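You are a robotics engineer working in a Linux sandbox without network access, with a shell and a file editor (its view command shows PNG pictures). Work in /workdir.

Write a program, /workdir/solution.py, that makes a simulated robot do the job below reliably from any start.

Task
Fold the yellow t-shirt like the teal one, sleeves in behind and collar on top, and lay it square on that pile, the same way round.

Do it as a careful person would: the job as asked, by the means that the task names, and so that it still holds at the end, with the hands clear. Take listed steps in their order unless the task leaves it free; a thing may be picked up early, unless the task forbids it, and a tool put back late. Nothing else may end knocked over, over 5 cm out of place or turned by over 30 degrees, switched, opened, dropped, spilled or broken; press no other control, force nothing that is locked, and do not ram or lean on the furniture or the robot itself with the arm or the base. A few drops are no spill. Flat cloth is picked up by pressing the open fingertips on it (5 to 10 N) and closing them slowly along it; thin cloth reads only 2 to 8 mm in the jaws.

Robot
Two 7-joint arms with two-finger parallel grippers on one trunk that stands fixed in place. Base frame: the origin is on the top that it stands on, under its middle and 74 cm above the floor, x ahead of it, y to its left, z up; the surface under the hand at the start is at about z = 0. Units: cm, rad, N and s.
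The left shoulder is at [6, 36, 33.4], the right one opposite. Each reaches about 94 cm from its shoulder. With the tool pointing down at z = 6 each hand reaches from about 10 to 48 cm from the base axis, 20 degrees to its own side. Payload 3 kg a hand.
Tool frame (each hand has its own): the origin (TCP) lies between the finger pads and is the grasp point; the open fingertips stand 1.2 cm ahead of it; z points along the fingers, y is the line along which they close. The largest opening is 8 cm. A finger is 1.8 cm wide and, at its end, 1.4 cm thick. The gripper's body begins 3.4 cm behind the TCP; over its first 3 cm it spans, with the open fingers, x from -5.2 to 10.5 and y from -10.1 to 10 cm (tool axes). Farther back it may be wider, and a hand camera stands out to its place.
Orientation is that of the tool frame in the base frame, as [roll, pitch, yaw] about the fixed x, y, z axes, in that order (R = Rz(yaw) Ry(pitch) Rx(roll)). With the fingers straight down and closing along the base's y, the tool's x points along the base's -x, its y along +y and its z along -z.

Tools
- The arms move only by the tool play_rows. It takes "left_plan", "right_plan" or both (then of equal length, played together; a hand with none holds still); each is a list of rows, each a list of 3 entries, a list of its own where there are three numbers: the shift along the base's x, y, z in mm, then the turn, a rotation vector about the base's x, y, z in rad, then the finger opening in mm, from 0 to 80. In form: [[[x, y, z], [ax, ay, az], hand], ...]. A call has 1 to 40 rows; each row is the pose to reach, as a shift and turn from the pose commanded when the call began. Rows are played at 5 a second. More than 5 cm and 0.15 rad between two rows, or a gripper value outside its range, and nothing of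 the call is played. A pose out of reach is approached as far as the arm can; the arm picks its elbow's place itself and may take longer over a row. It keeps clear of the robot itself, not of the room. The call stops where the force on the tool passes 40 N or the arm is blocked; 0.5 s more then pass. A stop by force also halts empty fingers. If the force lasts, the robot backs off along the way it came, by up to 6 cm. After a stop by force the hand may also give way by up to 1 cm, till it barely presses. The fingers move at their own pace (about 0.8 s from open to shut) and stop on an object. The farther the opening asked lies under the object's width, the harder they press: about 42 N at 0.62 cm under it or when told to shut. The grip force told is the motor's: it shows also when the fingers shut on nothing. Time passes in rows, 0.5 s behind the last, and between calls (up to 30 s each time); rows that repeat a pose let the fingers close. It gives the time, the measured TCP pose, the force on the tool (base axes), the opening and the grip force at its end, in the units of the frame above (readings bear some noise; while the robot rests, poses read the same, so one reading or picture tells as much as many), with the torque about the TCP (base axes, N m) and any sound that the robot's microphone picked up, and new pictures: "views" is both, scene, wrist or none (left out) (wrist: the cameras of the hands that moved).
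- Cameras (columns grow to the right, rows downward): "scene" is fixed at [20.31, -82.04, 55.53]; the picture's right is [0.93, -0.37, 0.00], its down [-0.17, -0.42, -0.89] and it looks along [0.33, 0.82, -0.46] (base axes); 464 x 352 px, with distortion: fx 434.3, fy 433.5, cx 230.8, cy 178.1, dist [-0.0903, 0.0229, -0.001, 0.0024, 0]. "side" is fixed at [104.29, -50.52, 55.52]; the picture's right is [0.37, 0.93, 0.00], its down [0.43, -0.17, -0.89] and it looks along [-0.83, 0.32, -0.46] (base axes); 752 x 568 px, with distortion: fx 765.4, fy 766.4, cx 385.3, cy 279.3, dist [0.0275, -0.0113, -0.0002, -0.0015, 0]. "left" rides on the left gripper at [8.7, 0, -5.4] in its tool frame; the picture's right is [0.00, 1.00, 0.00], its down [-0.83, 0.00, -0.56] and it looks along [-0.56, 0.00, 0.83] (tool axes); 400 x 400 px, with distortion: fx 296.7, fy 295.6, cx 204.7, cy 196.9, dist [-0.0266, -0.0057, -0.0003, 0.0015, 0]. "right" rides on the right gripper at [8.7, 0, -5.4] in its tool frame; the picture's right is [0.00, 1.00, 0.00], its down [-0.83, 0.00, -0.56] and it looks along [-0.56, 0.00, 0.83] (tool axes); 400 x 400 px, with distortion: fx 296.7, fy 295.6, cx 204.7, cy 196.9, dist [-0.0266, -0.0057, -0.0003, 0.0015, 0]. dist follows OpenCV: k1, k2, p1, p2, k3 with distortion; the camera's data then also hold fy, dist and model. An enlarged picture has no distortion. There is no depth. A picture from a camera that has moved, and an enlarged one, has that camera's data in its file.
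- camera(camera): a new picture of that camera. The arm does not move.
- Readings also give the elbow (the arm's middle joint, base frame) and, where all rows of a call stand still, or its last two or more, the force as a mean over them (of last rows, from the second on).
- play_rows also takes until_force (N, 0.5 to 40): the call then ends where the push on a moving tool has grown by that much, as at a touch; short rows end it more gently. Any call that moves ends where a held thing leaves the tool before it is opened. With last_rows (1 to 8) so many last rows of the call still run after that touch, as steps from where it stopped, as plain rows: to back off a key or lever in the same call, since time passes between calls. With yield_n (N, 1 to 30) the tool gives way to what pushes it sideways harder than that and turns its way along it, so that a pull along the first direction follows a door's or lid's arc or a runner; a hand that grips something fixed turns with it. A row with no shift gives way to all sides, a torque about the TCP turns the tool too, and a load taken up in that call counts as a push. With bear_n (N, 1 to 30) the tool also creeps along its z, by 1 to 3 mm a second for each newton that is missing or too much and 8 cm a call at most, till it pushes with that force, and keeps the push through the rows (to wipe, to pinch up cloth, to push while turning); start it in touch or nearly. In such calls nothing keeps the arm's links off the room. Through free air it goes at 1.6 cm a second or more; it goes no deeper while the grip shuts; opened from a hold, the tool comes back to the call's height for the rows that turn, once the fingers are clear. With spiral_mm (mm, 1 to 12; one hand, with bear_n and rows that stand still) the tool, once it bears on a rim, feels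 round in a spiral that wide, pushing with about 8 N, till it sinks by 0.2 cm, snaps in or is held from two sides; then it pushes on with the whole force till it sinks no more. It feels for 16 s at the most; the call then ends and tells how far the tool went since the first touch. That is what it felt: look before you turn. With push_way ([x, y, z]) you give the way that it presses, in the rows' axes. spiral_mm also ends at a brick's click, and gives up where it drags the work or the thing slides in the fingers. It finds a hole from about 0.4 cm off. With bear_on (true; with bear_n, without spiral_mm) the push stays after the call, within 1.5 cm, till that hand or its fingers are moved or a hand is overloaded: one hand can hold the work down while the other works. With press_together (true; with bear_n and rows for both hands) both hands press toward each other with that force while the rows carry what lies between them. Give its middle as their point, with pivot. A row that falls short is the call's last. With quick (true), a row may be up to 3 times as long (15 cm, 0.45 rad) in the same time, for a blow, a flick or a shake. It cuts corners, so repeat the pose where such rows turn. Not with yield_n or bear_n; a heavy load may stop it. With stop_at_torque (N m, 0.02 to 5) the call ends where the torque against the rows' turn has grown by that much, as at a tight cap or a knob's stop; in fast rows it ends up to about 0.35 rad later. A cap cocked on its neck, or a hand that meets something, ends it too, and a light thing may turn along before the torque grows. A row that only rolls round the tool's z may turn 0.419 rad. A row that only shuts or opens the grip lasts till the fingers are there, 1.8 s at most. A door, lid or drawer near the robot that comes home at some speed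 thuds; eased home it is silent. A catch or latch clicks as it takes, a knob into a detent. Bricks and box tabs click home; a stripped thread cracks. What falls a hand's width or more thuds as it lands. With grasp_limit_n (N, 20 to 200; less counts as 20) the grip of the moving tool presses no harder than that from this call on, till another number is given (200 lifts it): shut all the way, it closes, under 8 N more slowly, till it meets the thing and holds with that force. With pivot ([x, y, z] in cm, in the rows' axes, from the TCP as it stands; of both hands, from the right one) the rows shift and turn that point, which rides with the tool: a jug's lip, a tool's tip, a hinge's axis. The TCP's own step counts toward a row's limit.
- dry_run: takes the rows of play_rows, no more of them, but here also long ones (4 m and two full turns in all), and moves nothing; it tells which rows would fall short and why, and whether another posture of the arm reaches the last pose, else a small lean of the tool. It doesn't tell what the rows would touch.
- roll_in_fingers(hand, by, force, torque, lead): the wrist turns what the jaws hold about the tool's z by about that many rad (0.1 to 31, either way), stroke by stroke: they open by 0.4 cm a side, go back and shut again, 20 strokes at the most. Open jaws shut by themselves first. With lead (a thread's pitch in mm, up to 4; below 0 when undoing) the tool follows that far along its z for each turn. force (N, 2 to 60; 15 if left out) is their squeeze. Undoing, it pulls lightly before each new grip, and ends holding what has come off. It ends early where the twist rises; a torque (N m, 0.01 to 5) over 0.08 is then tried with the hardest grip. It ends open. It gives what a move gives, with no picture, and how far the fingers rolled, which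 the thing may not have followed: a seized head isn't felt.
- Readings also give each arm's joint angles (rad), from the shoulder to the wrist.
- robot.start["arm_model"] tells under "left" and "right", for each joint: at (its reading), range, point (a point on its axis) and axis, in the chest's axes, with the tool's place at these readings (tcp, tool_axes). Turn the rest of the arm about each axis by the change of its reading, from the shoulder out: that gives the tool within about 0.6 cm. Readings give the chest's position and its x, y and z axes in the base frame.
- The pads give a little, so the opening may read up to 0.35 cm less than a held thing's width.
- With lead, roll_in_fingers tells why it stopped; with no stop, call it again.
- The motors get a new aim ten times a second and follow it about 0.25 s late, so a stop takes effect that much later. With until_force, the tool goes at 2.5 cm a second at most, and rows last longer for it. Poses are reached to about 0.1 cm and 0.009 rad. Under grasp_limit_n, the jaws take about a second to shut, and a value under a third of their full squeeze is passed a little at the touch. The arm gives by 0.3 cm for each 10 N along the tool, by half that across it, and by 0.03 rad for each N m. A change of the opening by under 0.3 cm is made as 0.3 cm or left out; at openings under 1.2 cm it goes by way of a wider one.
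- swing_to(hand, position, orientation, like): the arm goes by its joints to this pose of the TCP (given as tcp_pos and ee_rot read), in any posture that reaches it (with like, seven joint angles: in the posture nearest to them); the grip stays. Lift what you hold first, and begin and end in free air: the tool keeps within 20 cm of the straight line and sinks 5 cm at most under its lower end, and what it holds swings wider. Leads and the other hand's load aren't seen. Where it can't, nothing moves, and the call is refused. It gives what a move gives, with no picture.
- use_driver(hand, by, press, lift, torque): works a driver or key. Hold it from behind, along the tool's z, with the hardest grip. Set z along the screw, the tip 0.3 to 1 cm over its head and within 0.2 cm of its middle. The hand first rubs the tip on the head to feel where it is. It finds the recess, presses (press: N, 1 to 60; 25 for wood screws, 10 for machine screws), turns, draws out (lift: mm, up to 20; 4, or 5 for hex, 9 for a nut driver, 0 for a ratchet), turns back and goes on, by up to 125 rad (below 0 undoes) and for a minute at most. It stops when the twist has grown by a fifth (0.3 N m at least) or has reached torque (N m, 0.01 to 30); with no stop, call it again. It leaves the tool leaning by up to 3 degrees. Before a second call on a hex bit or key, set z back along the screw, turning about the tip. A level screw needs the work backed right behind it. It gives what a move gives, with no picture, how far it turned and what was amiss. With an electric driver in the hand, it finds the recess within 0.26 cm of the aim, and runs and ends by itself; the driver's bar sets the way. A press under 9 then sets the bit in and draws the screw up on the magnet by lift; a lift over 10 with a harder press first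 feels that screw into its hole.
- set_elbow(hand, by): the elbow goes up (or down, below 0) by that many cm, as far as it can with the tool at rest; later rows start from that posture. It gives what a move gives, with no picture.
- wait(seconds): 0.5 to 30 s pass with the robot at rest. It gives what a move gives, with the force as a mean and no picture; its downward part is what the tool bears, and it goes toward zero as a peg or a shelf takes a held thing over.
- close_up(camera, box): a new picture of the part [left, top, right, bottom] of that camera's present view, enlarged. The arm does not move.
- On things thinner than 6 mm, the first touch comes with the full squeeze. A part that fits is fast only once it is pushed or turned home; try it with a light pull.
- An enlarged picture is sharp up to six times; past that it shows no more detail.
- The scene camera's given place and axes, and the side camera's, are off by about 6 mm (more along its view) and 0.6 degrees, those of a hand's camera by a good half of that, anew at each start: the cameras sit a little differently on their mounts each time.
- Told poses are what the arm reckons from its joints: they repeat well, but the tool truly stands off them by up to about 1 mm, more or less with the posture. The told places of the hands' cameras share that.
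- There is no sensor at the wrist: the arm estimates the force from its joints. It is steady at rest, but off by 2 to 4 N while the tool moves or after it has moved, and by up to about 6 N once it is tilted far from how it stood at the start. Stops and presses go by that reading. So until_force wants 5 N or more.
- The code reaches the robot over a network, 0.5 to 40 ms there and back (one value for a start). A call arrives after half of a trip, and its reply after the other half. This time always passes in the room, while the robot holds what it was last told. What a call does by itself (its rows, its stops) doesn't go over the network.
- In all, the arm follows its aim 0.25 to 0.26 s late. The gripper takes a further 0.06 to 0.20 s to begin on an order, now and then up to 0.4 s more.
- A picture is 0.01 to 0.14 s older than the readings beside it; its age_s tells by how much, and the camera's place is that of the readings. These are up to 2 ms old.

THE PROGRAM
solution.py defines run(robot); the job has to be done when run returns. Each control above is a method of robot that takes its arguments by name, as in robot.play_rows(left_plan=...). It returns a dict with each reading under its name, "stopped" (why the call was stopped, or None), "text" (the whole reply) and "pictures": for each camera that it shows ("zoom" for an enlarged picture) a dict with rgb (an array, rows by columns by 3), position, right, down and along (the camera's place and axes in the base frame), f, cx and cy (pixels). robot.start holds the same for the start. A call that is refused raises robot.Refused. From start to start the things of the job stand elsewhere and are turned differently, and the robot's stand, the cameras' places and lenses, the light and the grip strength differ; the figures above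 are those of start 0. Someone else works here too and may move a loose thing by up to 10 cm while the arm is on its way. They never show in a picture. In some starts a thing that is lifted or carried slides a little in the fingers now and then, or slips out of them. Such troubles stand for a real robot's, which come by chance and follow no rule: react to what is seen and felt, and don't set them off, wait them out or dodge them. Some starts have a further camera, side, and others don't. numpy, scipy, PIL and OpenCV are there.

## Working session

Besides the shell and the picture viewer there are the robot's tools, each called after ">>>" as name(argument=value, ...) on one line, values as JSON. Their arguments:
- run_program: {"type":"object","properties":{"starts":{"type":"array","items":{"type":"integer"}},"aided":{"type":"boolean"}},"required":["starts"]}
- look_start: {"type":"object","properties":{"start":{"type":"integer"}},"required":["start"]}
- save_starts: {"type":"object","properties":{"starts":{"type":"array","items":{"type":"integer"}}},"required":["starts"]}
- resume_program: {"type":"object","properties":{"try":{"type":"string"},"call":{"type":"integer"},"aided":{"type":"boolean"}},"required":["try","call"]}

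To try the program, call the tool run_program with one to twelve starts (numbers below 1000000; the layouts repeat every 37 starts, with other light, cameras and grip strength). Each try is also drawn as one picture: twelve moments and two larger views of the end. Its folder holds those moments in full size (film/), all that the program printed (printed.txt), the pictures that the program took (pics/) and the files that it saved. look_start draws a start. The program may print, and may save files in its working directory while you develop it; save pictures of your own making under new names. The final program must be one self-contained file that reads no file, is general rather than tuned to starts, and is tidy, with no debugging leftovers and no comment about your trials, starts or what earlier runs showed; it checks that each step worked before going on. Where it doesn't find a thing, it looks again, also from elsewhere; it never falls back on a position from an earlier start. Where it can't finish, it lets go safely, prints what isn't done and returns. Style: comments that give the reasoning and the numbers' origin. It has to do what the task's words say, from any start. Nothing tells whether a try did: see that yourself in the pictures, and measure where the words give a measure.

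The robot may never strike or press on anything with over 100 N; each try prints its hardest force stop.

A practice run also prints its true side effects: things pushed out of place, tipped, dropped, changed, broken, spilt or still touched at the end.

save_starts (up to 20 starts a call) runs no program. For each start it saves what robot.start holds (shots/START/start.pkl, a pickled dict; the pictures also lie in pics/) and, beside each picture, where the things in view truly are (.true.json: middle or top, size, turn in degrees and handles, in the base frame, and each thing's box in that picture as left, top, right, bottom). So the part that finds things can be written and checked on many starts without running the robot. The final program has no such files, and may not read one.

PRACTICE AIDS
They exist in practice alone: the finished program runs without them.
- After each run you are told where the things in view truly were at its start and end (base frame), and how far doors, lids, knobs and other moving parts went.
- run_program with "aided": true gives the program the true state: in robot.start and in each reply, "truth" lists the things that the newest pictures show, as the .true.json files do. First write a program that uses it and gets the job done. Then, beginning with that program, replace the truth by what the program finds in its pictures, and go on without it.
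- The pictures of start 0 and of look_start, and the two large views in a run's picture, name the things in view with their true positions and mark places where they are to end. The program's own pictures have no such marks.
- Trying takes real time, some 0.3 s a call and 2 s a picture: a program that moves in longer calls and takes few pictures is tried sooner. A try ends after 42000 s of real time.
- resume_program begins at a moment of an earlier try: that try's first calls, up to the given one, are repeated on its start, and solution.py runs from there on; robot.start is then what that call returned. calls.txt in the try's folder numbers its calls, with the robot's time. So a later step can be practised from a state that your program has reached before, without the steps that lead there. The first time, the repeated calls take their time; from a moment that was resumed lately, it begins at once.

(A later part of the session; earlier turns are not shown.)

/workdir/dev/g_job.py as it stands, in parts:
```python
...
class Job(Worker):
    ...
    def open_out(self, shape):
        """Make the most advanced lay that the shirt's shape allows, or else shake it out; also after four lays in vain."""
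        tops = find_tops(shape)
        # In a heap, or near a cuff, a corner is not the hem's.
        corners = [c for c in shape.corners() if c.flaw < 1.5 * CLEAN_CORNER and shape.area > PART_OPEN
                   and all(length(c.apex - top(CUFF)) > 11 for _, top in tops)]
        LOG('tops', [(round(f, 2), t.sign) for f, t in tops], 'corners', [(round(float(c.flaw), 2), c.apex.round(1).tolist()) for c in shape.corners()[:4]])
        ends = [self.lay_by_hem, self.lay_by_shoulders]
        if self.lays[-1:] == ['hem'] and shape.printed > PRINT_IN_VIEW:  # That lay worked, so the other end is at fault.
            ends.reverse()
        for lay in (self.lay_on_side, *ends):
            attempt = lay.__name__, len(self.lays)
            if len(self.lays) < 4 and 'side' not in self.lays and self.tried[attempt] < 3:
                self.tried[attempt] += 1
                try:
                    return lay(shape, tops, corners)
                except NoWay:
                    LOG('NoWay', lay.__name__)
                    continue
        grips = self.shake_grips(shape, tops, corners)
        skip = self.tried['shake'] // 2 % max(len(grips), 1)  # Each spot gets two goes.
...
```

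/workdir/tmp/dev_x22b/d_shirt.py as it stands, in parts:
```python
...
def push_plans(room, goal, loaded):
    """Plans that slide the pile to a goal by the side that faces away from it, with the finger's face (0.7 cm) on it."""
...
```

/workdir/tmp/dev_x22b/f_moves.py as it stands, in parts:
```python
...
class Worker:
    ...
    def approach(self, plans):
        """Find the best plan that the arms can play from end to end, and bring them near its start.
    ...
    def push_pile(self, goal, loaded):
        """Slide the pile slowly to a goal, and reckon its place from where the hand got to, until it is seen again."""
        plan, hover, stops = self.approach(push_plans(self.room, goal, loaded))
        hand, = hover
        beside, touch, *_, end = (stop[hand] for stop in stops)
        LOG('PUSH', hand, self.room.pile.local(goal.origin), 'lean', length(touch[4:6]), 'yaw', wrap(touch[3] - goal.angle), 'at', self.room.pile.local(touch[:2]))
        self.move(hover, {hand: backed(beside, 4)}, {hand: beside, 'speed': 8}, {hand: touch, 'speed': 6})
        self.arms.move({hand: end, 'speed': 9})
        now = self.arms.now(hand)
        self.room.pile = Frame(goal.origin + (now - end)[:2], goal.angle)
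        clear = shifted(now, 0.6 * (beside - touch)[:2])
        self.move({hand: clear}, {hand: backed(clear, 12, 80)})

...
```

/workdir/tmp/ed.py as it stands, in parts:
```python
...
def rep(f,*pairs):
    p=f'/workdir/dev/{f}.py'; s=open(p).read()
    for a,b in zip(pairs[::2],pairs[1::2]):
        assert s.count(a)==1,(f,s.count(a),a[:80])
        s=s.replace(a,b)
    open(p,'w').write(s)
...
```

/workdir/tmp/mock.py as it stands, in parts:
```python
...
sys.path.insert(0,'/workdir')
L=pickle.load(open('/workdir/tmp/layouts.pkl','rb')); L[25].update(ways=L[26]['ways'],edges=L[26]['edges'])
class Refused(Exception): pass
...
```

```bash
cd /workdir; cat > tmp/e2.py <<'EOF'
import sys; sys.path.insert(0,'/workdir/tmp')
from ed import *
rep('g_job','''        ends = [self.lay_by_hem, self.lay_by_shoulders]
''','''        ends = [self.lay_by_hem, self.lay_by_shoulders] if len(self.lays) < 4 else []
''',
"if len(self.lays) < 4 and 'side' not in self.lays and self.tried[attempt] < 3:","if 'side' not in self.lays and self.tried[attempt] < 3:")
rep('f_moves','''        plan, hover, stops = self.approach(push_plans(self.room, goal, loaded))
''','''        _, hover, stops = self.approach(push_plans(self.room, goal, loaded))
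''')
EOF
python tmp/e2.py; grep -n "def find_table" -A28 dev/a_core.py dev/b_arms.py; ./build.sh x17 air; (OMP_NUM_THREADS=1 timeout 560 python tmp/mock.py 0 1 2 5 > tmp/m1.txt 2>&1 &  OMP_NUM_THREADS=1 timeout 560 python tmp/mock.py 11 18 21 13 > tmp/m2.txt 2>&1; wait); tail -5 tmp/m1.txt tmp/m2.txt; grep -E "FAILED|SETBACK|END " tmp/mock/x_start*/log.txt | cut -c1-200
```

```text
dev/a_core.py:141:def find_table(pics):
dev/a_core.py-142-    """The table's four outward directions, and the distance of its edge from the origin along each.
dev/a_core.py-143-
dev/a_core.py-144-    Table and cloth vote for a cell, the brown floor against it, and anything else (the robot may hide the table)
dev/a_core.py-145-    mildly against it. The table is the rectangle with the most votes.
dev/a_core.py-146-    """
dev/a_core.py-147-    grid = Grid((25, 0), 95, 1.0)
dev/a_core.py-148-    score = np.zeros((grid.n, grid.n))
dev/a_core.py-149-    for pic in pics:
dev/a_core.py-150-        rgb = pic['rgb']
dev/a_core.py-151-        top = is_table(rgb) | is_yellow(rgb) | is_teal(rgb)
dev/a_core.py-152-        h, s, v = hsv(rgb)
dev/a_core.py-153-        vote = np.where(top, 1.0, np.where((s > 0.1) & (h < 45), -1.0, -0.3))
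dev/a_core.py-154-        score += grid.sample(pic, vote, 0.0)
dev/a_core.py-155-    score = np.clip(score, -1, 1)
dev/a_core.py-156-    seen = score != 0
dev/a_core.py-157-    xy, score = grid.xy[seen], score[seen]
dev/a_core.py-158-    best = (-np.inf,)
dev/a_core.py-159-    for angle in np.radians(np.arange(0, 90)):
dev/a_core.py-160-        ways = unit(angle + np.arange(4) * np.pi / 2)
dev/a_core.py-161-        along = np.rint(xy @ ways.T).astype(int)
dev/a_core.py-162-        edges = np.full(4, 30)
dev/a_core.py-163-        for k in list(range(4)) * 3:  # Each edge in turn goes to its best place, given the other three.
dev/a_core.py-164-            inside = (np.delete(along, k, 1) <= np.delete(edges, k)).all(1)
dev/a_core.py-165-            gain = np.cumsum(np.bincount(along[inside, k].clip(0), score[inside]))
dev/a_core.py-166-            edges[k] = np.argmax(gain)
dev/a_core.py-167-        if gain.max() > best[0]:
dev/a_core.py-168-            best = (gain.max(), ways, edges.astype(float))
dev/a_core.py-169-    return best[1], best[2]
tmp/mock/x_start0/log.txt:END LAY hem [37.06, -11.66] 340 drag 7
tmp/mock/x_start0/log.txt:END done
tmp/mock/x_start1/log.txt:END LAY shoulders [36.47, 19.29] 140 drag 11
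tmp/mock/x_start1/log.txt:END done
tmp/mock/x_start10/log.txt:END LAY shoulders [35.53, 19.29] 40 drag 3
tmp/mock/x_start10/log.txt:END done
tmp/mock/x_start11/log.txt:END LAY shoulders [28.27, -9.0] 150 drag 11
tmp/mock/x_start11/log.txt:END done
tmp/mock/x_start12/log.txt:WATCH END PICS 
tmp/mock/x_start12/log.txt:WATCH END TRUTH [[43.6, -35.4, 0.2], [51.2, -40.6, 0.2], [55.2, -40.9, 0.1], [41.2, -29.1, 0.1]] neck [58.8, -28.6, 0.2] open 0.2 top 7.3
tmp/mock/x_start13/log.txt:END LAY shoulders [36.47, 17.29] 140 drag 11
tmp/mock/x_start13/log.txt:END done
tmp/mock/x_start14/log.txt:END LAY shoulders [41.73, -15.0] 330 drag 7
tmp/mock/x_start14/log.txt:END done
tmp/mock/x_start15/log.txt:END LAY hem [40.47, -20.71] 140 drag 11 flips True
tmp/mock/x_start17/log.txt:END LAY shoulders [28.27, -9.0] 150 drag 11
tmp/mock/x_start17/log.txt:END done
tmp/mock/x_start18/log.txt:END LAY hem [36.77, -18.64] 140 drag 7
tmp/mock/x_start18/log.txt:END done
tmp/mock/x_start19/log.txt:END LAY shoulders [28.27, -9.0] 150 drag 11
tmp/mock/x_start19/log.txt:END done
tmp/mock/x_start2/log.txt:END LAY shoulders [34.47, 17.29] 140 drag 11
tmp/mock/x_start2/log.txt:END done
tmp/mock/x_start20/log.txt:END LAY shoulders [43.73, -19.0] 330 drag 11
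tmp/mock/x_start20/log.txt:END done
tmp/mock/x_start21/log.txt:END LAY hem [37.06, -7.66] 340 drag 7
tmp/mock/x_start21/log.txt:END done
tmp/mock/x_start22/log.txt:END LAY shoulders [45.53, -17.29] 320 drag 11
tmp/mock/x_start22/log.txt:END done
tmp/mock/x_start222/log.txt:END LAY hem [38.27, -19.0] 150 drag 11
tmp/mock/x_start222/log.txt:END done
tmp/mock/x_start23/log.txt:END LAY shoulders [42.71, 25.53] 130 drag 11
tmp/mock/x_start23/log.txt:END done
tmp/mock/x_start26/log.txt:END TRUTH [[np.float64(43.992517489167426), np.float64(-32.306458031099936), 0], [np.float64(43.992517489167426), np.float64(-32.306458031099936), 0], [np.float64(14.5296307
tmp/mock/x_start261/log.txt:END LAY hem [31.36, 8.77] 310 drag 11
tmp/mock/x_start261/log.txt:END LAY shoulders [25.0, 9.73] 120 drag 11
tmp/mock/x_start261/log.txt:END done
tmp/mock/x_start262/log.txt:END LAY shoulders [45.53, -19.29] 320 drag 11
tmp/mock/x_start262/log.txt:END done
tmp/mock/x_start267/log.txt:END LAY hem [41.06, 22.34] 340 drag 11
tmp/mock/x_start267/log.txt:END done
tmp/mock/x_start272/log.txt:END LAY shoulders [41.73, 17.0] 330 drag 3
tmp/mock/x_start272/log.txt:END done
tmp/mock/x_start3/log.txt:END LAY hem [40.27, -17.0] 150 drag 11 flips True
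tmp/mock/x_start30/log.txt:END LAY hem [38.47, -22.71] 140 drag 11
tmp/mock/x_start30/log.txt:END done
tmp/mock/x_start31/log.txt:WATCH END PICS 
tmp/mock/x_start31/log.txt:WATCH END TRUTH [[30.7, -26.7, 0.2], [38.2, -32.0, 0.2], [42.2, -32.4, 0.1], [28.4, -20.3, 0.1]] neck [46.0, -20.1, 0.2] open 0.21 top 7.3
tmp/mock/x_start335/log.txt:END LAY shoulders [32.47, 15.29] 140 drag 11
tmp/mock/x_start335/log.txt:END done
tmp/mock/x_start337/log.txt:END LAY shoulders [30.27, -11.0] 150 drag 7
tmp/mock/x_start337/log.txt:END done
tmp/mock/x_start338/log.txt:END LAY shoulders [39.53, 19.29] 40 drag 7
tmp/mock/x_start338/log.txt:END done
tmp/mock/x_start34/log.txt:END LAY shoulders [37.0, 23.73] 60 drag 7
tmp/mock/x_start34/log.txt:END done
tmp/mock/x_start344/log.txt:END LAY shoulders [41.73, -17.0] 330 drag 7
tmp/mock/x_start344/log.txt:END done
tmp/mock/x_start346/log.txt:END LAY shoulders [41.73, 17.0] 330 drag 3
tmp/mock/x_start346/log.txt:END done
tmp/mock/x_start348/log.txt:END LAY hem [36.77, -20.64] 140 drag 11
tmp/mock/x_start348/log.txt:END done
tmp/mock/x_start35/log.txt:END LAY shoulders [28.27, -13.0] 150 drag 7 flips True
tmp/mock/x_start351/log.txt:END LAY hem [34.87, -16.5] 150 drag 7
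tmp/mock/x_start351/log.txt:END done
tmp/mock/x_start352/log.txt:END LAY shoulders [41.73, -15.0] 330 drag 7
tmp/mock/x_start352/log.txt:END done
tmp/mock/x_start354/log.txt:END LAY hem [34.34, -10.94] 110 drag 11
tmp/mock/x_start354/log.txt:END done
tmp/mock/x_start355/log.txt:END LAY shoulders [28.12, -11.32] 160 drag 11
tmp/mock/x_start355/log.txt:END done
tmp/mock/x_start360/log.txt:END LAY hem [36.87, -18.5] 150 drag 11
tmp/mock/x_start360/log.txt:END done
tmp/mock/x_start369/log.txt:END LAY hem [37.06, -9.66] 340 drag 7
tmp/mock/x_start369/log.txt:END done
tmp/mock/x_start37/log.txt:END LAY shoulders [28.27, -9.0] 150 drag 11
tmp/mock/x_start37/log.txt:END done
tmp/mock/x_start39/log.txt:END LAY hem [37.73, 15.0] 330 drag 11
tmp/mock/x_start39/log.txt:END done
tmp/mock/x_start4/log.txt:END LAY shoulders [41.73, -17.0] 330 drag 7
tmp/mock/x_start4/log.txt:END done
tmp/mock/x_start41/log.txt:END LAY shoulders [28.27, -9.0] 150 drag 11
tmp/mock/x_start41/log.txt:END done
tmp/mock/x_start42/log.txt:END LAY hem [36.47, 20.71] 220 drag 11
tmp/mock/x_start42/log.txt:END done
tmp/mock/x_start45/log.txt:END LAY hem [41.88, 23.32] 340 drag 11
tmp/mock/x_start45/log.txt:END done
tmp/mock/x_start47/log.txt:END LAY shoulders [28.47, 16.71] 220 drag 3
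tmp/mock/x_start47/log.txt:END done
tmp/mock/x_start5/log.txt:END LAY shoulders [26.47, 12.71] 220 drag 7
tmp/mock/x_start5/log.txt:END LAY shoulders [26.47, 12.71] 220 drag 7
tmp/mock/x_start5/log.txt:END LAY shoulders [26.47, 12.71] 220 drag 7
tmp/mock/x_start5/log.txt:END LAY shoulders [26.47, 12.71] 220 drag 7
tmp/mock/x_start5/log.txt:END LAY shoulders [26.47, 12.71] 220 drag 7
tmp/mock/x_start5/log.txt:END LAY shoulders [26.47, 12.71] 220 drag 7
tmp/mock/x_start5/log.txt:END LAY shoulders [26.47, 12.71] 220 drag 7
tmp/mock/x_start5/log.txt:END LAY shoulders [26.47, 12.71] 220 drag 7
tmp/mock/x_start5/log.txt:END LAY shoulders [26.47, 12.71] 220 drag 7
tmp/mock/x_start5/log.txt:END lost the shirt is not folded neatly on the pile, and there is no time to begin again
tmp/mock/x_start50/log.txt:END LAY shoulders [41.73, 17.0] 330 drag 3
tmp/mock/x_start50/log.txt:END done
tmp/mock/x_start53/log.txt:END LAY shoulders [36.27, 21.0] 150 drag 11
tmp/mock/x_start53/log.txt:END done
tmp/mock/x_start55/log.txt:END LAY shoulders [28.27, -9.0] 150 drag 11
tmp/mock/x_start55/log.txt:END done
tmp/mock/x_start6/log.txt:END LAY hem [34.47, 18.71] 220 drag 7
tmp/mock/x_start6/log.txt:END done
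tmp/mock/x_start60/log.txt:END LAY hem [39.88, 19.32] 340 drag 11
tmp/mock/x_start60/log.txt:END done
tmp/mock/x_start7/log.txt:WATCH END PICS 
tmp/mock/x_start7/log.txt:WATCH END TRUTH [[40.1, -29.1, 0.2], [47.5, -34.5, 0.2], [51.5, -35.0, 0.1], [37.9, -22.7, 0.1]] neck [55.6, -22.8, 0.2] open 0.2 top 7.3
tmp/mock/x_start71/log.txt:END LAY shoulders [38.27, 21.0] 150 drag 11
tmp/mock/x_start71/log.txt:END done
tmp/mock/x_start8/log.txt:END LAY shoulders [23.32, 5.88] 110 drag 11 flips False
tmp/mock/x_start9/log.txt:END LAY hem [35.88, -10.68] 340 drag 7
tmp/mock/x_start9/log.txt:END donetail: option used in invalid context -- 5
```

```bash
cd /workdir; grep -vE "^(LOOK|WATCH|SURVEY|PUSHED)" tmp/mock/x_start5/log.txt | cut -c1-220 | head -70; ls -la tmp/mock/x_start{0,1,2,5,11,18,21,13}/log.txt
```

```text
m1 t=2.0 real=0 rows=swing l:[38.1, 24.0, 63.1, -0.0, -0.5, 0.0] F[0, 0, 0] w8.0 e75 q[0]  
m2 t=4.0 real=0 rows=swing r:[38.1, -24.0, 63.1, -0.0, -0.5, 0.0] F[0, 0, 0] w8.0 e75 q[0]  
gains [1.0, 0.96, 0.95] [1.0, 0.96, 0.95]
room 0.08 [82.0, 34.0, 37.0, 34.0] [57.58, 30.23] 140
docks [(0.3, [0.0, 0.0]), (0.9, [-3.0, 0.0]), (1.0, [3.0, 0.0]), (1.0, [-6.0, -0.0])]
sites side left [9.7, 10.6, 10.7]
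sites side right [10.2, 10.5, 10.8]
sites hem left [5.3, 5.6, 5.6]
sites hem right [3.4, 3.8, 4.6]
sites shoulders left [2.8, 3.1, 3.2]
sites shoulders right [4.9, 5.6, 6.5]
sites wide left [2.8, 3.0, 3.0]
sites wide right [1.2, 1.5, 1.8]
waiting [0.0, 0.0] 17.89
docks [(1.3, [0.0, 0.0]), (1.7, [-12.0, 0.0]), (1.7, [-9.0, -0.0]), (1.8, [-6.0, -0.0])]
sites side left [9.4, 9.6, 9.7]
sites side right [9.9, 10.0, 10.3]
sites hem left [8.0, 8.1, 8.4]
sites hem right [2.1, 2.3, 2.3]
sites shoulders left [4.7, 5.1, 5.6]
sites shoulders right [2.2, 2.3, 2.8]
sites wide left [1.4, 1.4, 1.4]
sites wide right [1.1, 1.2, 1.2]
waiting [-48.0, -0.0] 14.92
docks [(0.5, [0.0, 0.0]), (1.1, [3.0, 0.0]), (1.1, [6.0, 0.0]), (1.2, [-3.0, 0.0])]
sites side left [6.7, 12.6, 12.9]
sites side right [6.8, 7.1, 7.3]
sites hem left [1.2, 1.4, 1.7]
sites hem right [1.9, 2.6, 2.7]
sites shoulders left [1.4, 2.1, 2.1]
sites shoulders right [2.1, 2.4, 2.6]
sites wide left [0.9, 1.0, 1.1]
sites wide right [0.6, 0.6, 0.7]
waiting [12.0, 0.0] 10.07
m3 t=6.0 real=98 rows=swing l:[49.6, 20.7, 19.3, -2.3, -0.0, -0.0] F[0, 0, 0] w8.0 e75 q[0]  
m4 t=8.0 real=98 rows=swing r:[36.6, -45.5, 42.0, 0.5, 0.0, -0.0] F[0, 0, 0] w8.0 e70 q[0]  
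plan cost 0.0 extra 0.0 tries 0 swings 1
PUSH left [12.0, 0.0] lean 0.0 yaw 1.57 at [-10.15, -0.0]
m5 t=10.3 real=98 rows=9 l:[51.0, 22.5, 2.3, -2.3, -0.0, -0.0] F[0, 0, 0] w8.0 e71 q[0]  
m6 t=12.2 real=98 rows=7 l:[58.8, 31.6, 2.3, -2.3, -0.0, -0.0] F[0, 0, 0] w8.0 e72 q[0]  
m7 t=13.5 real=98 rows=4 l:[57.9, 30.6, 14.3, -2.3, -0.0, -0.0] F[0, 0, 0] w8.0 e74 q[0]  
m8 t=15.5 real=98 rows=swing l:[61.9, 37.0, 36.7, -2.5, 0.5, 0.3] F[0, 0, 0] w8.0 e76 q[0]  
   pile 0.06 ([0.0, -0.0], np.float64(0.1))
m9 t=17.5 real=98 rows=swing l:[31.9, 50.4, 47.3, -1.4, -0.1, 0.4] F[0, 0, 0] w8.0 e69 q[0]  
m10 t=19.5 real=98 rows=swing r:[31.4, 10.9, 51.5, 1.5, 0.0, 0.1] F[0, 0, 0] w8.0 e74 q[0]  
area 231 print 0.0
tops [] corners [(0.25, [41.3, 54.4]), (0.33, [27.7, 58.9]), (0.76, [33.6, 35.7]), (1.0, [25.5, 40.3])]
NoWay lay_on_side
NoWay lay_by_hem
NoWay lay_by_shoulders
CONE [39.78, 53.45] lobe 0 0
sites cone left [0.0, 0.0, 0.0]
sites cone right [0.1, 0.1, 0.1]
m11 t=21.5 real=100 rows=swing l:[41.8, 50.0, 18.5, -2.7, -0.0, -0.0] F[0, 0, 0] w8.0 e76 q[0]  
m12 t=23.5 real=100 rows=swing r:[36.6, -45.5, 42.0, 0.5, 0.0, -0.0] F[0, 0, 0] w8.0 e70 q[0]  
plan cost 0.94 extra 0.92 tries 0 swings 1
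m13 t=24.8 real=100 rows=4 l:[39.8, 53.4, 10.5, -2.7, -0.0, -0.0] F[0, 0, 0] w5.5 e77 q[0]  
m14 t=26.1 real=100 rows=4 l:[39.8, 53.4, 1.8, -2.7, -0.0, -0.0] F[0, 0, 0] w2.8 e78 q[0]  
m15 t=29.9 real=100 rows=4 l:[39.8, 53.4, 1.5, -2.7, -0.0, -0.0] F[0, 0, 0] w0.4 e78 q[0] {'bear_n': 8, 'push_way': [0, 0, -1]} 
m16 t=36.4 real=100 rows=30 l:[43.5, 30.3, 22.0, -2.1, -0.0, -0.0] F[0, 0, 0] w0.4 e75 q[0]  
m17 t=38.4 real=100 rows=swing r:[32.2, 3.7, 30.7, 0.0, -0.6, -0.0] F[0, 0, 0] w8.0 e72 q[0]  
  trailing cuffs [29.72, -0.59] picked [29.5, -1.04] farthest [22.75, 1.21]
m18 t=40.4 real=101 rows=swing r:[29.5, -1.0, 18.5, 1.2, 0.0, -0.0] F[0, 0, 0] w8.0 e74 q[0]  
plan cost 0.99 extra 0.88 tries 0 swings 1
m19 t=41.7 real=102 rows=4 l:[43.5, 30.3, 22.0, -2.0, -0.0, -0.0] F[0, 0, 0] w0.4 e75 q[0] r:[29.5, -1.0, 10.5, 1.2, 0.0, -0.0] F[0, 0, 0] w5.5 e70 q[0]  
m20 t=43.0 real=102 rows=4 r:[29.5, -1.0, 1.6, 1.2, -0.0, 0.0] F[0, 0, 0] w3.0 e65 q[0]  
m21 t=46.8 real=102 rows=4 r:[29.5, -1.0, 1.3, 1.2, 0.0, -0.0] F[0, 0, 0] w0.4 e64 q[0] {'bear_n': 8, 'push_way': [0, 0, -1]} 
WIDE [22.37, 30.64] 150 1 sleeve hand left laycost 0.0
m22 t=50.1 real=102 rows=14 l:[72.2, 25.0, 37.0, -2.1, -0.0, -0.0] F[0, 0, 0] w0.4 e73 q[0] r:[52.2, -9.7, 37.0, 1.0, 0.0, -0.0] F[0, 0, 0] w0.4 e74 q[0]  
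m23 t=52.4 real=102 rows=9 l:[74.2, 28.4, 37.0, -2.1, -0.0, -0.0] F[0, 0, 0] w0.4 e73 q[0] r:[50.2, -13.2, 37.0, 1.0, 0.0, -0.0] F[0, 0, 0] w0.4 e75 q[0] {'until_force': 6} 
-rw-r--r-- 1 agent agent 16601 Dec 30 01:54 tmp/mock/x_start0/log.txt
-rw-r--r-- 1 agent agent 18352 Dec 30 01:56 tmp/mock/x_start1/log.txt
-rw-r--r-- 1 agent agent 16282 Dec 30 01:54 tmp/mock/x_start11/log.txt
-rw-r--r-- 1 agent agent 18390 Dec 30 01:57 tmp/mock/x_start13/log.txt
-rw-r--r-- 1 agent agent 16446 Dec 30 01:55 tmp/mock/x_start18/log.txt
-rw-r--r-- 1 agent agent 18304 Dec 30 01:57 tmp/mock/x_start2/log.txt
-rw-r--r-- 1 agent agent 14837 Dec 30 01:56 tmp/mock/x_start21/log.txt
-rw-r--r-- 1 agent agent 62640 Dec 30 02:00 tmp/mock/x_start5/log.txt
```

```bash
cd /workdir; grep -vE "^(LOOK|WATCH|SURVEY|PUSHED|m[0-9]+ )" tmp/mock/x_start5/log.txt | cut -c1-200 | sed -n 45,110p; for s in 0 1 2 11 13 18 21; do echo $s; grep -E "limit side|SIDE" tmp/mock/x_start$s/log.txt; done
```

```text
  trailing cuffs [29.72, -0.59] picked [29.5, -1.04] farthest [22.75, 1.21]
plan cost 0.99 extra 0.88 tries 0 swings 1
WIDE [22.37, 30.64] 150 1 sleeve hand left laycost 0.0
stretch lacking -0.01
area 1087 print 0.0
tops [(0.09, 1), (0.33, -1)] corners [(0.52, [34.2, 53.0]), (0.76, [42.4, 3.9]), (1.16, [8.6, 9.0])]
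NoWay lay_on_side
NoWay lay_by_hem
  shoulders [array([11.]), array([-11.])] up False
  limit shoulders 3.65 1.58
plan cost 1.58 extra 1.08 tries 0 swings 1
END LAY shoulders [26.47, 12.71] 220 drag 7
area 1491 print 40.0
tops [(0.09, 1), (0.09, -1)] corners [(0.17, [32.8, 39.4]), (0.24, [53.9, 14.4]), (0.72, [35.3, -13.0]), (0.74, [2.7, 26.1])]
   flat? [32.82, 39.38] 0.07 0.11 -0.64 -0.01
  side 1.0 flaw 0.09 chord 37.8 inside 1.22
   flat? [53.85, 14.42] 0.08 -0.24 -0.62 -0.02
  side -1.0 flaw 0.1 chord 38.02 inside 1.15
  limit side 12.69 7.1
plan cost 7.1 extra 7.0 tries 0 swings 1
SIDE berth [30.0, 12.0] 250 1 drag 14 last True
area 1107 print 0.0
half-laid flaw 0.1 worst 0.31 near [0.1, 0.1, 0.1, 0.1, 0.1, 0.0, 0.0, 0.2, 0.1, 0.2, 0.2, 0.2] bottom [0.0, 0.2, 0.2, 0.2, 0.2, 0.3, 0.2] far [-0.2, -0.2, -0.2, -0.2, -0.2, -0.2, -0.3]
tops [(0.09, -1), (0.36, 1)] corners [(0.21, [52.6, 26.6]), (0.22, [30.0, 35.1]), (0.65, [14.5, -4.6]), (0.74, [50.5, -6.2])]
CONE [17.28, -3.12] cuff -1
plan cost 2.08 extra 2.04 tries 0 swings 1
  trailing cuffs [32.33, 16.71] picked [33.25, 17.04] farthest [39.5, 14.79]
plan cost 0.69 extra 0.56 tries 0 swings 1
WIDE [26.01, 30.7] 140 -1 sleeve hand right laycost 0.0
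stretch lacking -0.0
area 1084 print 0.0
tops [(0.06, -1), (0.34, 1)] corners [(0.54, [9.1, 12.0]), (0.73, [58.1, 21.2]), (1.15, [41.8, 51.1])]
NoWay lay_on_side
NoWay lay_by_hem
  shoulders [array([11.]), array([-11.])] up False
  limit shoulders 3.65 1.62
plan cost 1.62 extra 1.11 tries 0 swings 1
END LAY shoulders [26.47, 12.71] 220 drag 7
area 1491 print 40.0
tops [(0.09, 1), (0.09, -1)] corners [(0.17, [32.8, 39.4]), (0.24, [53.9, 14.4]), (0.72, [35.3, -13.0]), (0.74, [2.7, 26.1])]
   flat? [32.82, 39.38] 0.07 0.11 -0.64 -0.01
  side 1.0 flaw 0.09 chord 37.8 inside 1.22
   flat? [53.85, 14.42] 0.08 -0.24 -0.62 -0.02
  side -1.0 flaw 0.1 chord 38.02 inside 1.15
  limit side 12.69 7.1
plan cost 7.1 extra 7.0 tries 0 swings 1
SIDE berth [30.0, 12.0] 250 1 drag 14 last True
area 1107 print 0.0
half-laid flaw 0.1 worst 0.31 near [0.1, 0.1, 0.1, 0.1, 0.1, 0.0, 0.0, 0.2, 0.1, 0.2, 0.2, 0.2] bottom [0.0, 0.2, 0.2, 0.2, 0.2, 0.3, 0.2] far [-0.2, -0.2, -0.2, -0.2, -0.2, -0.2, -0.3]
tops [(0.09, -1), (0.36, 1)] corners [(0.21, [52.6, 26.6]), (0.22, [30.0, 35.1]), (0.65, [14.5, -4.6]), (0.74, [50.5, -6.2])]
CONE [17.28, -3.12] cuff -1
plan cost 2.08 extra 2.04 tries 0 swings 1
  trailing cuffs [32.33, 16.71] picked [33.25, 17.04] farthest [39.5, 14.79]
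plan cost 0.69 extra 0.56 tries 0 swings 1
WIDE [26.01, 30.7] 140 -1 sleeve hand right laycost 0.0
stretch lacking -0.0
area 1084 print 0.0
tops [(0.06, -1), (0.34, 1)] corners [(0.54, [9.1, 12.0]), (0.73, [58.1, 21.2]), (1.15, [41.8, 51.1])]
NoWay lay_on_side
NoWay lay_by_hem
  shoulders [array([11.]), array([-11.])] up False
  limit shoulders 3.65 1.62
plan cost 1.62 extra 1.11 tries 0 swings 1
END LAY shoulders [26.47, 12.71] 220 drag 7
area 1491 print 40.0
tops [(0.09, 1), (0.09, -1)] corners [(0.17, [32.8, 39.4]), (0.24, [53.9, 14.4]), (0.72, [35.3, -13.0]), (0.74, [2.7, 26.1])]
0
  limit side 7.78 2.14
SIDE berth [42.0, -6.0] 140 1 drag 4 last True
1
  limit side 11.25 5.91
SIDE berth [48.0, 28.0] 320 -1 drag 9 last True
2
  limit side 15.34 10.12
SIDE berth [46.0, 22.0] 320 -1 drag 9 last True
11
  limit side 8.48 2.76
SIDE berth [30.0, -12.0] 150 -1 drag 14 last True
13
  limit side 12.02 6.65
SIDE berth [46.0, 24.0] 320 -1 drag 9 last True
18
  limit side 8.37 2.74
SIDE berth [42.0, -4.0] 140 1 drag 4 last True
21
  limit side 8.48 2.79
SIDE berth [36.0, -18.0] 320 1 drag 9 last True
```

```bash
cd /workdir; sed -n 60,398p dev/d_shirt.py
```

```text
    return np.vstack([half, half[::-1] * [-1, 1]])


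def along_edges(polygon, step=0.5):
    walked = np.r_[0, np.cumsum(length(np.diff(polygon, axis=0)))]
    return np.stack([np.interp(np.linspace(0, walked[-1], int(walked[-1] / step) + 2), walked, c) for c in polygon.T], -1)


# The outline of a folded shirt about its middle, with the collar towards +y.
PILE_OUTLINE = along_edges(mirrored(np.array([(0, 10.3), (3, 10.5), (5, 11.1), (6.6, 9.9), (8.7, 9.1), (9.2, 8), (9, -2),
                                              (8.7, -9), (7.7, -10.7), (0, -11.4)])))


def pair(hand, a, b):
    """Tracks by hand: a for this hand, b for the other."""
    return dict(zip((hand, OTHER[hand]), np.broadcast_arrays(np.asarray(a, float), np.asarray(b, float))))


def either_way(a, b):
    return [(0, pair(hand, a, b)) for hand in HANDS]


def on_table(points):
    return np.c_[points, [1.5] * len(points)][:, None]


def placed(frame, tracks):
    return {h: frame(track) for h, track in tracks.items()}


def facing(tracks):
    """Add the yaws: the hands face each other, so that the held edge runs flat out of one pinch into the other."""
    return {h: np.c_[tracks[h], bearing(tracks[OTHER[h]] - tracks[h])] for h in HANDS}


def swept(tracks):
    """Points that the cloth between the hands passes over."""
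    ends = along_edges(np.hstack([track[:, :2] for track in tracks.values()]), 7)
    return np.linspace(ends[:, :2], ends[:, 2:], 7).reshape(-1, 2)


def trail(end, way, hang, drag):
    """The track that lays cloth `hang` long, moving along `way` to `end`.

    It starts with the cloth 5 cm clear and comes down at about 45 degrees, which pays the cloth out as fast as it
    lands. It goes `drag` further than that needs, so that the table's friction draws out what has landed.
    """
    rows = np.array([(hang + drag, hang + 5), ((hang + drag) / 2 - 1.5, hang / 2 + 1), (5, 6.5), (0, 2.7)])
    return np.c_[end - rows[:, :1] * way, rows[:, 1]]


def side_tracks(drag, chord=CHORD):
    """Lay the shirt by one side's fold line, from which its far cuff hangs 35 cm.

    The pinched points end up on the back, inside the fold: `aim` allows for that, and for the strip's taper.
    """
    aim = Frame((-0.8, 1.5), np.pi / 2 - 0.07)
    return [aim(trail(SHOULDER - [0, down], (1, 0), 35, drag)) for down in (0, chord)]


def with_sweep(track, by):
    return np.vstack([track, track[-1] + by])


def end_tracks(kind, half, drag):
    """Lay the shirt by its shoulders or its hem. The opening fingers sweep on past the hem, to brush its corners out."""
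    if kind == 'shoulders':
        return [trail((x, -4.6), (0, 1), 39, drag) for x in (half, -half)]
    return [with_sweep(trail((x, HEM_CORNER[1]), (0, -1), 42, drag), (0, -3.5, -0.5)) for x in (half, -half)]


def arc(start, end, z, end_z):
    """The track that folds a flap over. It is flatter than a half circle, so that it does not lift the fold."""
    start, end = np.asarray(start, float), np.asarray(end, float)
    radius = max(length(end - start) / 2, 2)
    return np.array([(*(start + t * (end - start)), z + t * (end_z - z) + up * radius)
                     for t, up in ((0, 0), (0.17, 0.55), (0.5, 0.85), (0.83, 0.52), (1, 0))])


def carried(grips, tracks):
    """The tracks with the way to them put in front: the pinch, then four stops that rise first and then travel.

    The line between the hands turns at a fixed length, by the way round that does not cross the arms.
    """
    t = np.array([0.08, 0.35, 0.7, 1])
    start, end = np.array([grips[h] for h in HANDS]), np.array([tracks[h][0] for h in HANDS])
    across = [(left - right)[:2] for left, right in (start, end)]
    turns = [np.pi / 2 + wrap(bearing(d) - np.pi / 2) for d in across]
    half = min(length(start[0] - start[1]), length(across[1])) / 2 * unit(turns[0] + t * (turns[1] - turns[0]))
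    middle = (np.outer(1 - t, start.mean(0)) + np.outer(t, end.mean(0)))[:, :2]
    z = np.maximum(end[0, 2] * np.array([0.42, 0.8, 1, 1]), start[:, 2].max())
    return {h: np.vstack([grips[h], np.c_[middle + SIDE[h] * half, z], tracks[h]]) for h in HANDS}


def corner_hand(room):
    """The hand for the packet's +x corner, which lands on the pile's -x side."""
    return 'right' if room.pile.axes[0, 1] > 0 else 'left'


def landing(room, xs=(-PACKET_GRIP[0], PACKET_GRIP[0]), hang=20):
    """The tracks that lay the packet on the pile, collar end first, dragging it 8 cm to draw its top layer smooth.

    The hands stop 1.35 cm early, as the held fold rolls on when it is let go; the aim is turned by 0.03 rad against
    the way in which the packet settles.
    """
    drag = 8
    rows = np.array([(hang + drag + 1, hang + 5), (hang + drag, hang - 0.5), (8.5, hang / 2 + 1.5), (2.5, 6), (0, 2.7)])
    rows += [1.35 - hang / 2, PILE_TOP]
    aim = Frame(room.pile.origin, room.pile.angle - 0.03)
    return pair(corner_hand(room), *(aim(np.c_[[x] * len(rows), rows]) for x in xs))


# Ways to hold a hand against the pile's side, as low as the fingertips can go without touching the table. The first
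# three lean ahead, which keeps the gripper's body off a packet on top. Open fingers push at two points and keep the
# pile straight; shut ones can also lean sideways, which holds the wrist off the arm's own column.
Stance = collections.namedtuple('Stance', 'twist ahead sideways z opening')
PUSH_STANCES = [Stance(0, 0.45, 0, 1.75, 80), Stance(0, 0.45, 0.28, 2.05, 0), Stance(0, 0.45, -0.28, 2.05, 0),
                Stance(0, 0, 0, 2.3, 80), Stance(np.pi, 0, 0, 2.3, 80), Stance(np.pi, 0.25, 0, 1.9, 80)]


def push_plans(room, goal, loaded):
    """Plans that slide the pile to a goal by the side that faces away from it, with the finger's face (0.7 cm) on it."""
    by = room.pile.local(goal.origin)
    outward = -np.sign(by) * (abs(by) == abs(by).max())
    across = outward[::-1] * [-1, 1]
    bare, plans = room.with_pile(Frame((999, 0), 0)), []
    for hand, stance in itertools.product(HANDS, PUSH_STANCES[:3] if loaded else PUSH_STANCES):
        if max(length(frame.origin - BASE[hand]) for frame in (room.pile, goal)) > 85:
            continue
        lean = (stance.sideways * across - stance.ahead * outward) @ goal.axes
        # Places along the side, with their costs. A single point of contact has to aim through the pile's middle, or
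        # it turns the pile; it leaves that line only as a last resort, to get further from the column.
        if stance.opening:
            asides = dict.fromkeys((0, -2.5, 2.5) if outward[0] else (0,), 0)
        else:
            way = np.sign(stance.sideways)
            asides = {way + np.clip(-20 * direction(by) @ across, -5, 5): 0.5, -1.5 * way: 16.5}
        for aside, cost in asides.items():
            face = outward * (PILE_HALF + 0.7) + aside * across
            points = [room.pile(face + 2.3 * outward), *np.linspace(room.pile(face), goal(face), 4)]
            track = [pose(point, stance.z, bearing(outward @ goal.axes), lean, stance.opening) for point in points]
            plans.append(Plan(bare, {hand: track}, [hand], cost + 0.1 * abs(aside) + 0.5 * stance.ahead,
                              twists=(stance.twist,), twist_cost=0, leans=[(0, 0)]))
    return plans


def push_cost(room, goal, loaded=False):
    """Capped, because the arm model is more cautious near the column than the robot is."""
    distance = length(goal.origin - room.pile.origin)
    return min([plan.cost for plan in push_plans(room, goal, loaded)] + [3.5]) + 0.02 * distance if distance > 1 else 0


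def way_of(pile, goal):
    return np.linspace(pile(PILE_OUTLINE[::6]), goal(PILE_OUTLINE[::6]), 20).reshape(-1, 2)


def way_is_clear(room, goal):
    """Whether the pile can slide there, overhanging the table by 3 cm at most and keeping off the robot's feet."""
    way = way_of(room.pile, goal)
    least_gap = min(1, room.off_robot(room.pile(PILE_OUTLINE)).min() - 1.5)
    return room.inside_edge(way).min() > -3 and room.off_robot(way).min() > least_gap


def waiting_rooms(room):
    """The room as it is, then with the pile slid as far to either side as it can easily be pushed there and back."""
    yield room
    for way in (-1, 1):
        for x in range(48, 5, -3):
            goal = Frame(room.pile([way * x, 0]), room.pile.angle)
            if way_is_clear(room, goal) and push_cost(room, goal) + push_cost(room.with_pile(goal), room.pile) < 0.6 + 0.035 * x:
                yield room.with_pile(goal)
                break


def find_docks(room, home):
    """Places for the pile, with their costs, where both hands can land the packet and one push takes the pile home."""
    docks = []
    for by in [(x, 0) for x in range(-36, 19, 3)] + [(0, y) for y in range(9, 36, 3)]:
        there = room.with_pile(Frame(home(by), home.angle))
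        if way_is_clear(room, there.pile):
            cost = CARE * Plan(there, facing(landing(there)), (), twist_cost=0.5).cost
            pushes = push_cost(room, there.pile) + push_cost(there, home, loaded=True) if cost < 6 else 9
            docks.append((cost + pushes, there.pile))
    least = min(cost for cost, _ in docks)
    LOG('docks', [(round(float(cost), 1), home.local(there.origin).round().tolist()) for cost, there in sorted(docks, key=lambda dock: dock[0])[:4]])
    return [(cost - least, dock) for cost, dock in docks if cost < least + 3]


def docking_costs(room, packet):
    """The docks' costs for a packet's outline: the pile must pass it, and leave room for the fingers beside it."""
    costs = []
    for cost, dock in room.docks:
        middle, half = Frame((room.pile.origin + dock.origin) / 2, dock.angle), abs(dock.local(room.pile.origin)) / 2
        costs.append(cost + worry(off_box(middle, PILE_HALF + half, packet).min(-1) - 1.5)
                     + worry(off_box(dock, PILE_HALF, packet).min(-1) - 3.5))
    return np.array(costs)


def best_dock(room, packet, grips, count=2):
    """The cost and place of the best of the `count` cheapest docks, with the whole carry rated."""
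    costs, rated = docking_costs(room, packet), []
    for k in np.argsort(costs)[:count]:
        dock = room.docks[k][1]
        there = room.with_pile(dock) if length(dock.origin - room.pile.origin) > NEAR_ENOUGH else room
        carry = Plan(there, facing(carried(grips, landing(there))), twists=TWISTS[:3], twist_cost=CARRY_TWIST_COST)
        rated.append((costs[k] + CARE * carry.cost, there.pile))
    return min(rated, key=lambda dock: dock[0])


# A way to lay the shirt, in its own frame. `bare` are points of the laid shirt that need bare table, `pinches` those to
# be pinched next, and `loose` those that may droop over an edge. `later` lists the steps that follow, each as
# alternatives of (cost, tracks). Less drag needs less room but smooths less, which `cost` reflects.
Lay = collections.namedtuple('Lay', 'tracks bare pinches loose later cost drag sign packet', defaults=((), 0, 0, 1, ()))
# A lay at a place on the table; `cost` leaves out the arms' cost of the lay itself, `total` includes it.
Site = collections.namedtuple('Site', 'total cost frame lay')


def cone_lays(hand):
    """Lower the shirt by one tip while drawing it 33 cm on, so that its lowest tip lies flat for the other hand."""
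    held = (0, 37, 22)
    tracks = pair(hand, [(0, 4, 51), held, held], [(0, -12, 75), (0, -3, 1.5), (0, 6, 1.5)])
    yield Lay(tracks, patch((-3, 3), (-3, 7)), np.array([(0.0, 2)]), patch((-6, 6), (15, 30)))


def onward(room, kind, grips, share=1.0):
    """A later step that takes the shirt by two grips for a lay of this kind, with the hands either way round."""
    costs = {hand: least_cost(room, kind, [hand]) for hand in HANDS}
    return [(share * min(costs[hand] - min(costs.values()), 8), pair(hand, *on_table(grips))) for hand in HANDS]


def wide_lays(hand, room):
    """Lay the shirt by a cuff (in this hand) and the far hem corner, some 46 cm apart; it hangs 32 cm from that line.

    It lands doubled along the line, with either its shoulders or its hem corners showing. Where the table is narrow,
    the lay may stop `short` and let the held edge slump.
    """
    for drag, short, sign in itertools.product((4, 9, 14), (0, 8), (1, -1)):
        rows = np.array([(0, short - 32 - drag, 37), (0, short - 15 - drag / 2, 18),
                         (0, min(short - 4, -1), 6 + max(short - 3, 0)), (0, 0, 2.6)])
        shoulders = np.array([(20.4, short - 12.9), (1.6, short - 27.8)])
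        hem = np.array([(15, short - 29.5), (-14, short - 29)])
        top = np.array([(17, -21), (10, -27), (-13, -30), (-14, -21), (-8, -12), (8, -12)]) + [0, short]
        yield Lay(pair(hand, rows + [23, 0, 0], rows - [23, 0, 0]), np.array([(-23.0, 0), (-17, -6), (17, -6)]),
                  np.vstack([shoulders, hem]), top, [onward(room, 'shoulders', shoulders[::way], 0.5) for way in (1, -1)],
                  0.06 * (14 - drag) + 0.07 * short, drag, sign)


def side_lays(hand, room):
    """Lay the shirt by a fold line, this hand at the shoulder. Both folds and the packet's pinch follow on that spot."""
    far = np.array([CUFF, HEM_CORNER, SHOULDER]) * [-1, 1]
    flap = pair(hand, *(arc(p, (-2 * fold_line(p[1]) - p[0], p[1]), 1.5, 3)[::2] for p in far[:2]))
    half = either_way(*(arc((x, -41.9), (x, -6), 1.5, 4)[[0, 2, 3, 4]] for x in (FOLDS[0] - 0.6, 0.6 - FOLDS[0])))
    packet = along_edges(mirrored(np.array([(0, 0), (9.5, 0), (9.5, -22.5), (0, -22.5)])), 7)
    for drag, sign in itertools.product((4, 9, 14), (1, -1)):
        corners = pair(corner_hand(room), *on_table([PACKET_GRIP * [sign, 1], PACKET_GRIP * [-sign, 1]]))
        yield Lay(pair(hand, *side_tracks(drag)), patch((-9, 0, 9), np.linspace(-43, 0, 9)), far,
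                  patch([-16.3], np.linspace(-43, -5, 6)), [[(0, flap)], half, [(0, corners)]],
                  0.06 * (14 - drag), drag, sign, packet)


def end_lays(hand, room, kind):
    """Lay the shirt face up by its shoulders or hem, so that the hands can go on to a good site for the side lay."""
    side_sites = {(h, site.frame.sign): site for h in HANDS for site in sites(room, 'side', h)[::-1]}
    grips = np.array([SHOULDER, HEM_FOLD])
    least = min(site.total for site in side_sites.values())
    later = [[(site.total - least, pair(h, *on_table(grips) * [-sign, 1, 1])) for (h, sign), site in side_sites.items()]]
    if kind == 'shoulders':
        later.append(onward(room, 'hem', [HEM_CORNER, HEM_CORNER * [-1, 1]]))
    half, top = (12, -8) if kind == 'shoulders' else (15, -2)
    for drag, cost in ((3, 1.2), (7, 0.4), (11, 0)):
        yield Lay(pair(hand, *end_tracks(kind, half, drag)), patch((-8, 0, 8), np.linspace(-38, top, 7)),
                  mirrored(np.array([SHOULDER, HALF_OUTLINE[10]])),
                  mirrored(np.array([(16.3, -30), (18, -18), (18, -6), (5, 0)])), later, cost, drag)


def rough_sites(room, lay, angle, spots):
    """A few of the best places for a lay at one angle, rated by the ground under it and by reach_cost."""
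    turned = Frame((0, 0), angle, lay.sign)
    if direction(turned(lay.tracks['left'][-1] - lay.tracks['right'][-1])[:2])[1] < -0.45:  # The arms would cross.
        return []
    origins = spots - turned(lay.bare.mean(0))
    cost = lay.cost + worry(room.free(origins[:, None] + turned(lay.bare)).min(1) - 0.5)
    origins, cost = np.c_[origins, 0 * cost][cost < 5, None], cost[cost < 5]
    if not len(cost):
        return []

    def at(points):
        return origins[..., :2] + turned(points)

    def reach(tracks):
        return reach_cost({h: origins + turned(track) for h, track in tracks.items()}).max(1) / 2

    cost += (worry(room.footing(at(lay.pinches)) - 1.5).clip(max=3) + 0.6 * (room.off_pile(at(lay.pinches)) < 0)).sum(1)
    cost += 1.5 * (1 - np.clip(room.free(at(lay.loose)) / 4 + 0.5, 0, 1)).mean(1)
    cost += worry(room.off_robot(at(swept(lay.tracks))).min(1) - 1)
    ends = at([track[-1, :2] for track in lay.tracks.values()])
    cost += worry(room.inside_edge(ends).min(1) / 2 + 1.5) + worry(room.off_pile(ends).min(1) - 3).clip(max=1.5)
    total = cost + reach(lay.tracks) + sum(np.min([extra + reach(tracks) for extra, tracks in step], 0) for step in lay.later)
    if len(lay.packet):  # For the half fold, two grippers have to fit side by side at the strip's hem.
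        hem = at(patch((-FOLDS[0], FOLDS[0]), [-43]))
        cramped = worry(np.minimum(room.off_robot(hem), room.off_pile(hem) + 3).min(1) / 2 - 4.5).clip(max=3)
        cost, total = cost + cramped, total + cramped + docking_costs(room, at(lay.packet)).min(0)
    return [Site(total[i], cost[i], Frame(origins[i, 0, :2], angle, lay.sign), lay) for i in np.argsort(total)[:5:2]]


def rated_site(room, site):
    """The site rated anew with the full arm model, for the lay and for the steps that follow it."""
    _, cost, frame, lay = site

    def arms(tracks, pinching=HANDS):
        twist_cost = FOLD_TWIST_COST if pinching and len(lay.packet) else 0.15
        return Plan(room, facing(placed(frame, tracks)), pinching, twists=TWISTS[:3], twist_cost=twist_cost).cost

    later = [min(extra + arms(tracks) for extra, tracks in step) for step in lay.later]
    if len(lay.packet):
        grips = {h: track[0] for h, track in placed(frame, lay.later[-1][0][1]).items()}
        later = [later[0], CARE * later[1], best_dock(room, frame(lay.packet), grips)[0]]
    cost += sum(later)
    return Site(cost + arms(lay.tracks, ()), cost, frame, lay)


def sites(room, kind, hand):
    """Sites for a kind of lay, best first, out of every 2 cm and 10 degrees. They are kept till the pile has moved."""
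    if length(room.pile.origin - room.pile_for_sites.origin) > 4:
        room.sites, room.pile_for_sites = {}, room.pile
    if (kind, hand) not in room.sites:
        lays = dict(cone=cone_lays(hand), wide=wide_lays(hand, room), side=side_lays(hand, room)).get(kind, end_lays(hand, room, kind))
        spots = patch(np.arange(8, 66, 2.0), np.arange(-44, 45, 2.0))  # All that both hands can reach.
        spots = spots[room.free(spots) > 1]
        found = [site for lay in lays for degrees in range(0, 360, 10) for site in rough_sites(room, lay, np.radians(degrees), spots)]
        found = sorted(found, key=lambda site: site.total)[:dict(cone=10, side=50).get(kind, 20)]
        room.sites[kind, hand] = sorted((rated_site(room, site) for site in found), key=lambda site: site.total)
        LOG('sites', kind, hand, [round(float(s.total), 1) for s in room.sites[kind, hand][:3]])
    return room.sites[kind, hand]


def least_cost(room, kind, hands=HANDS):
    return min([site.total for hand in hands for site in sites(room, kind, hand)] + [20])
```

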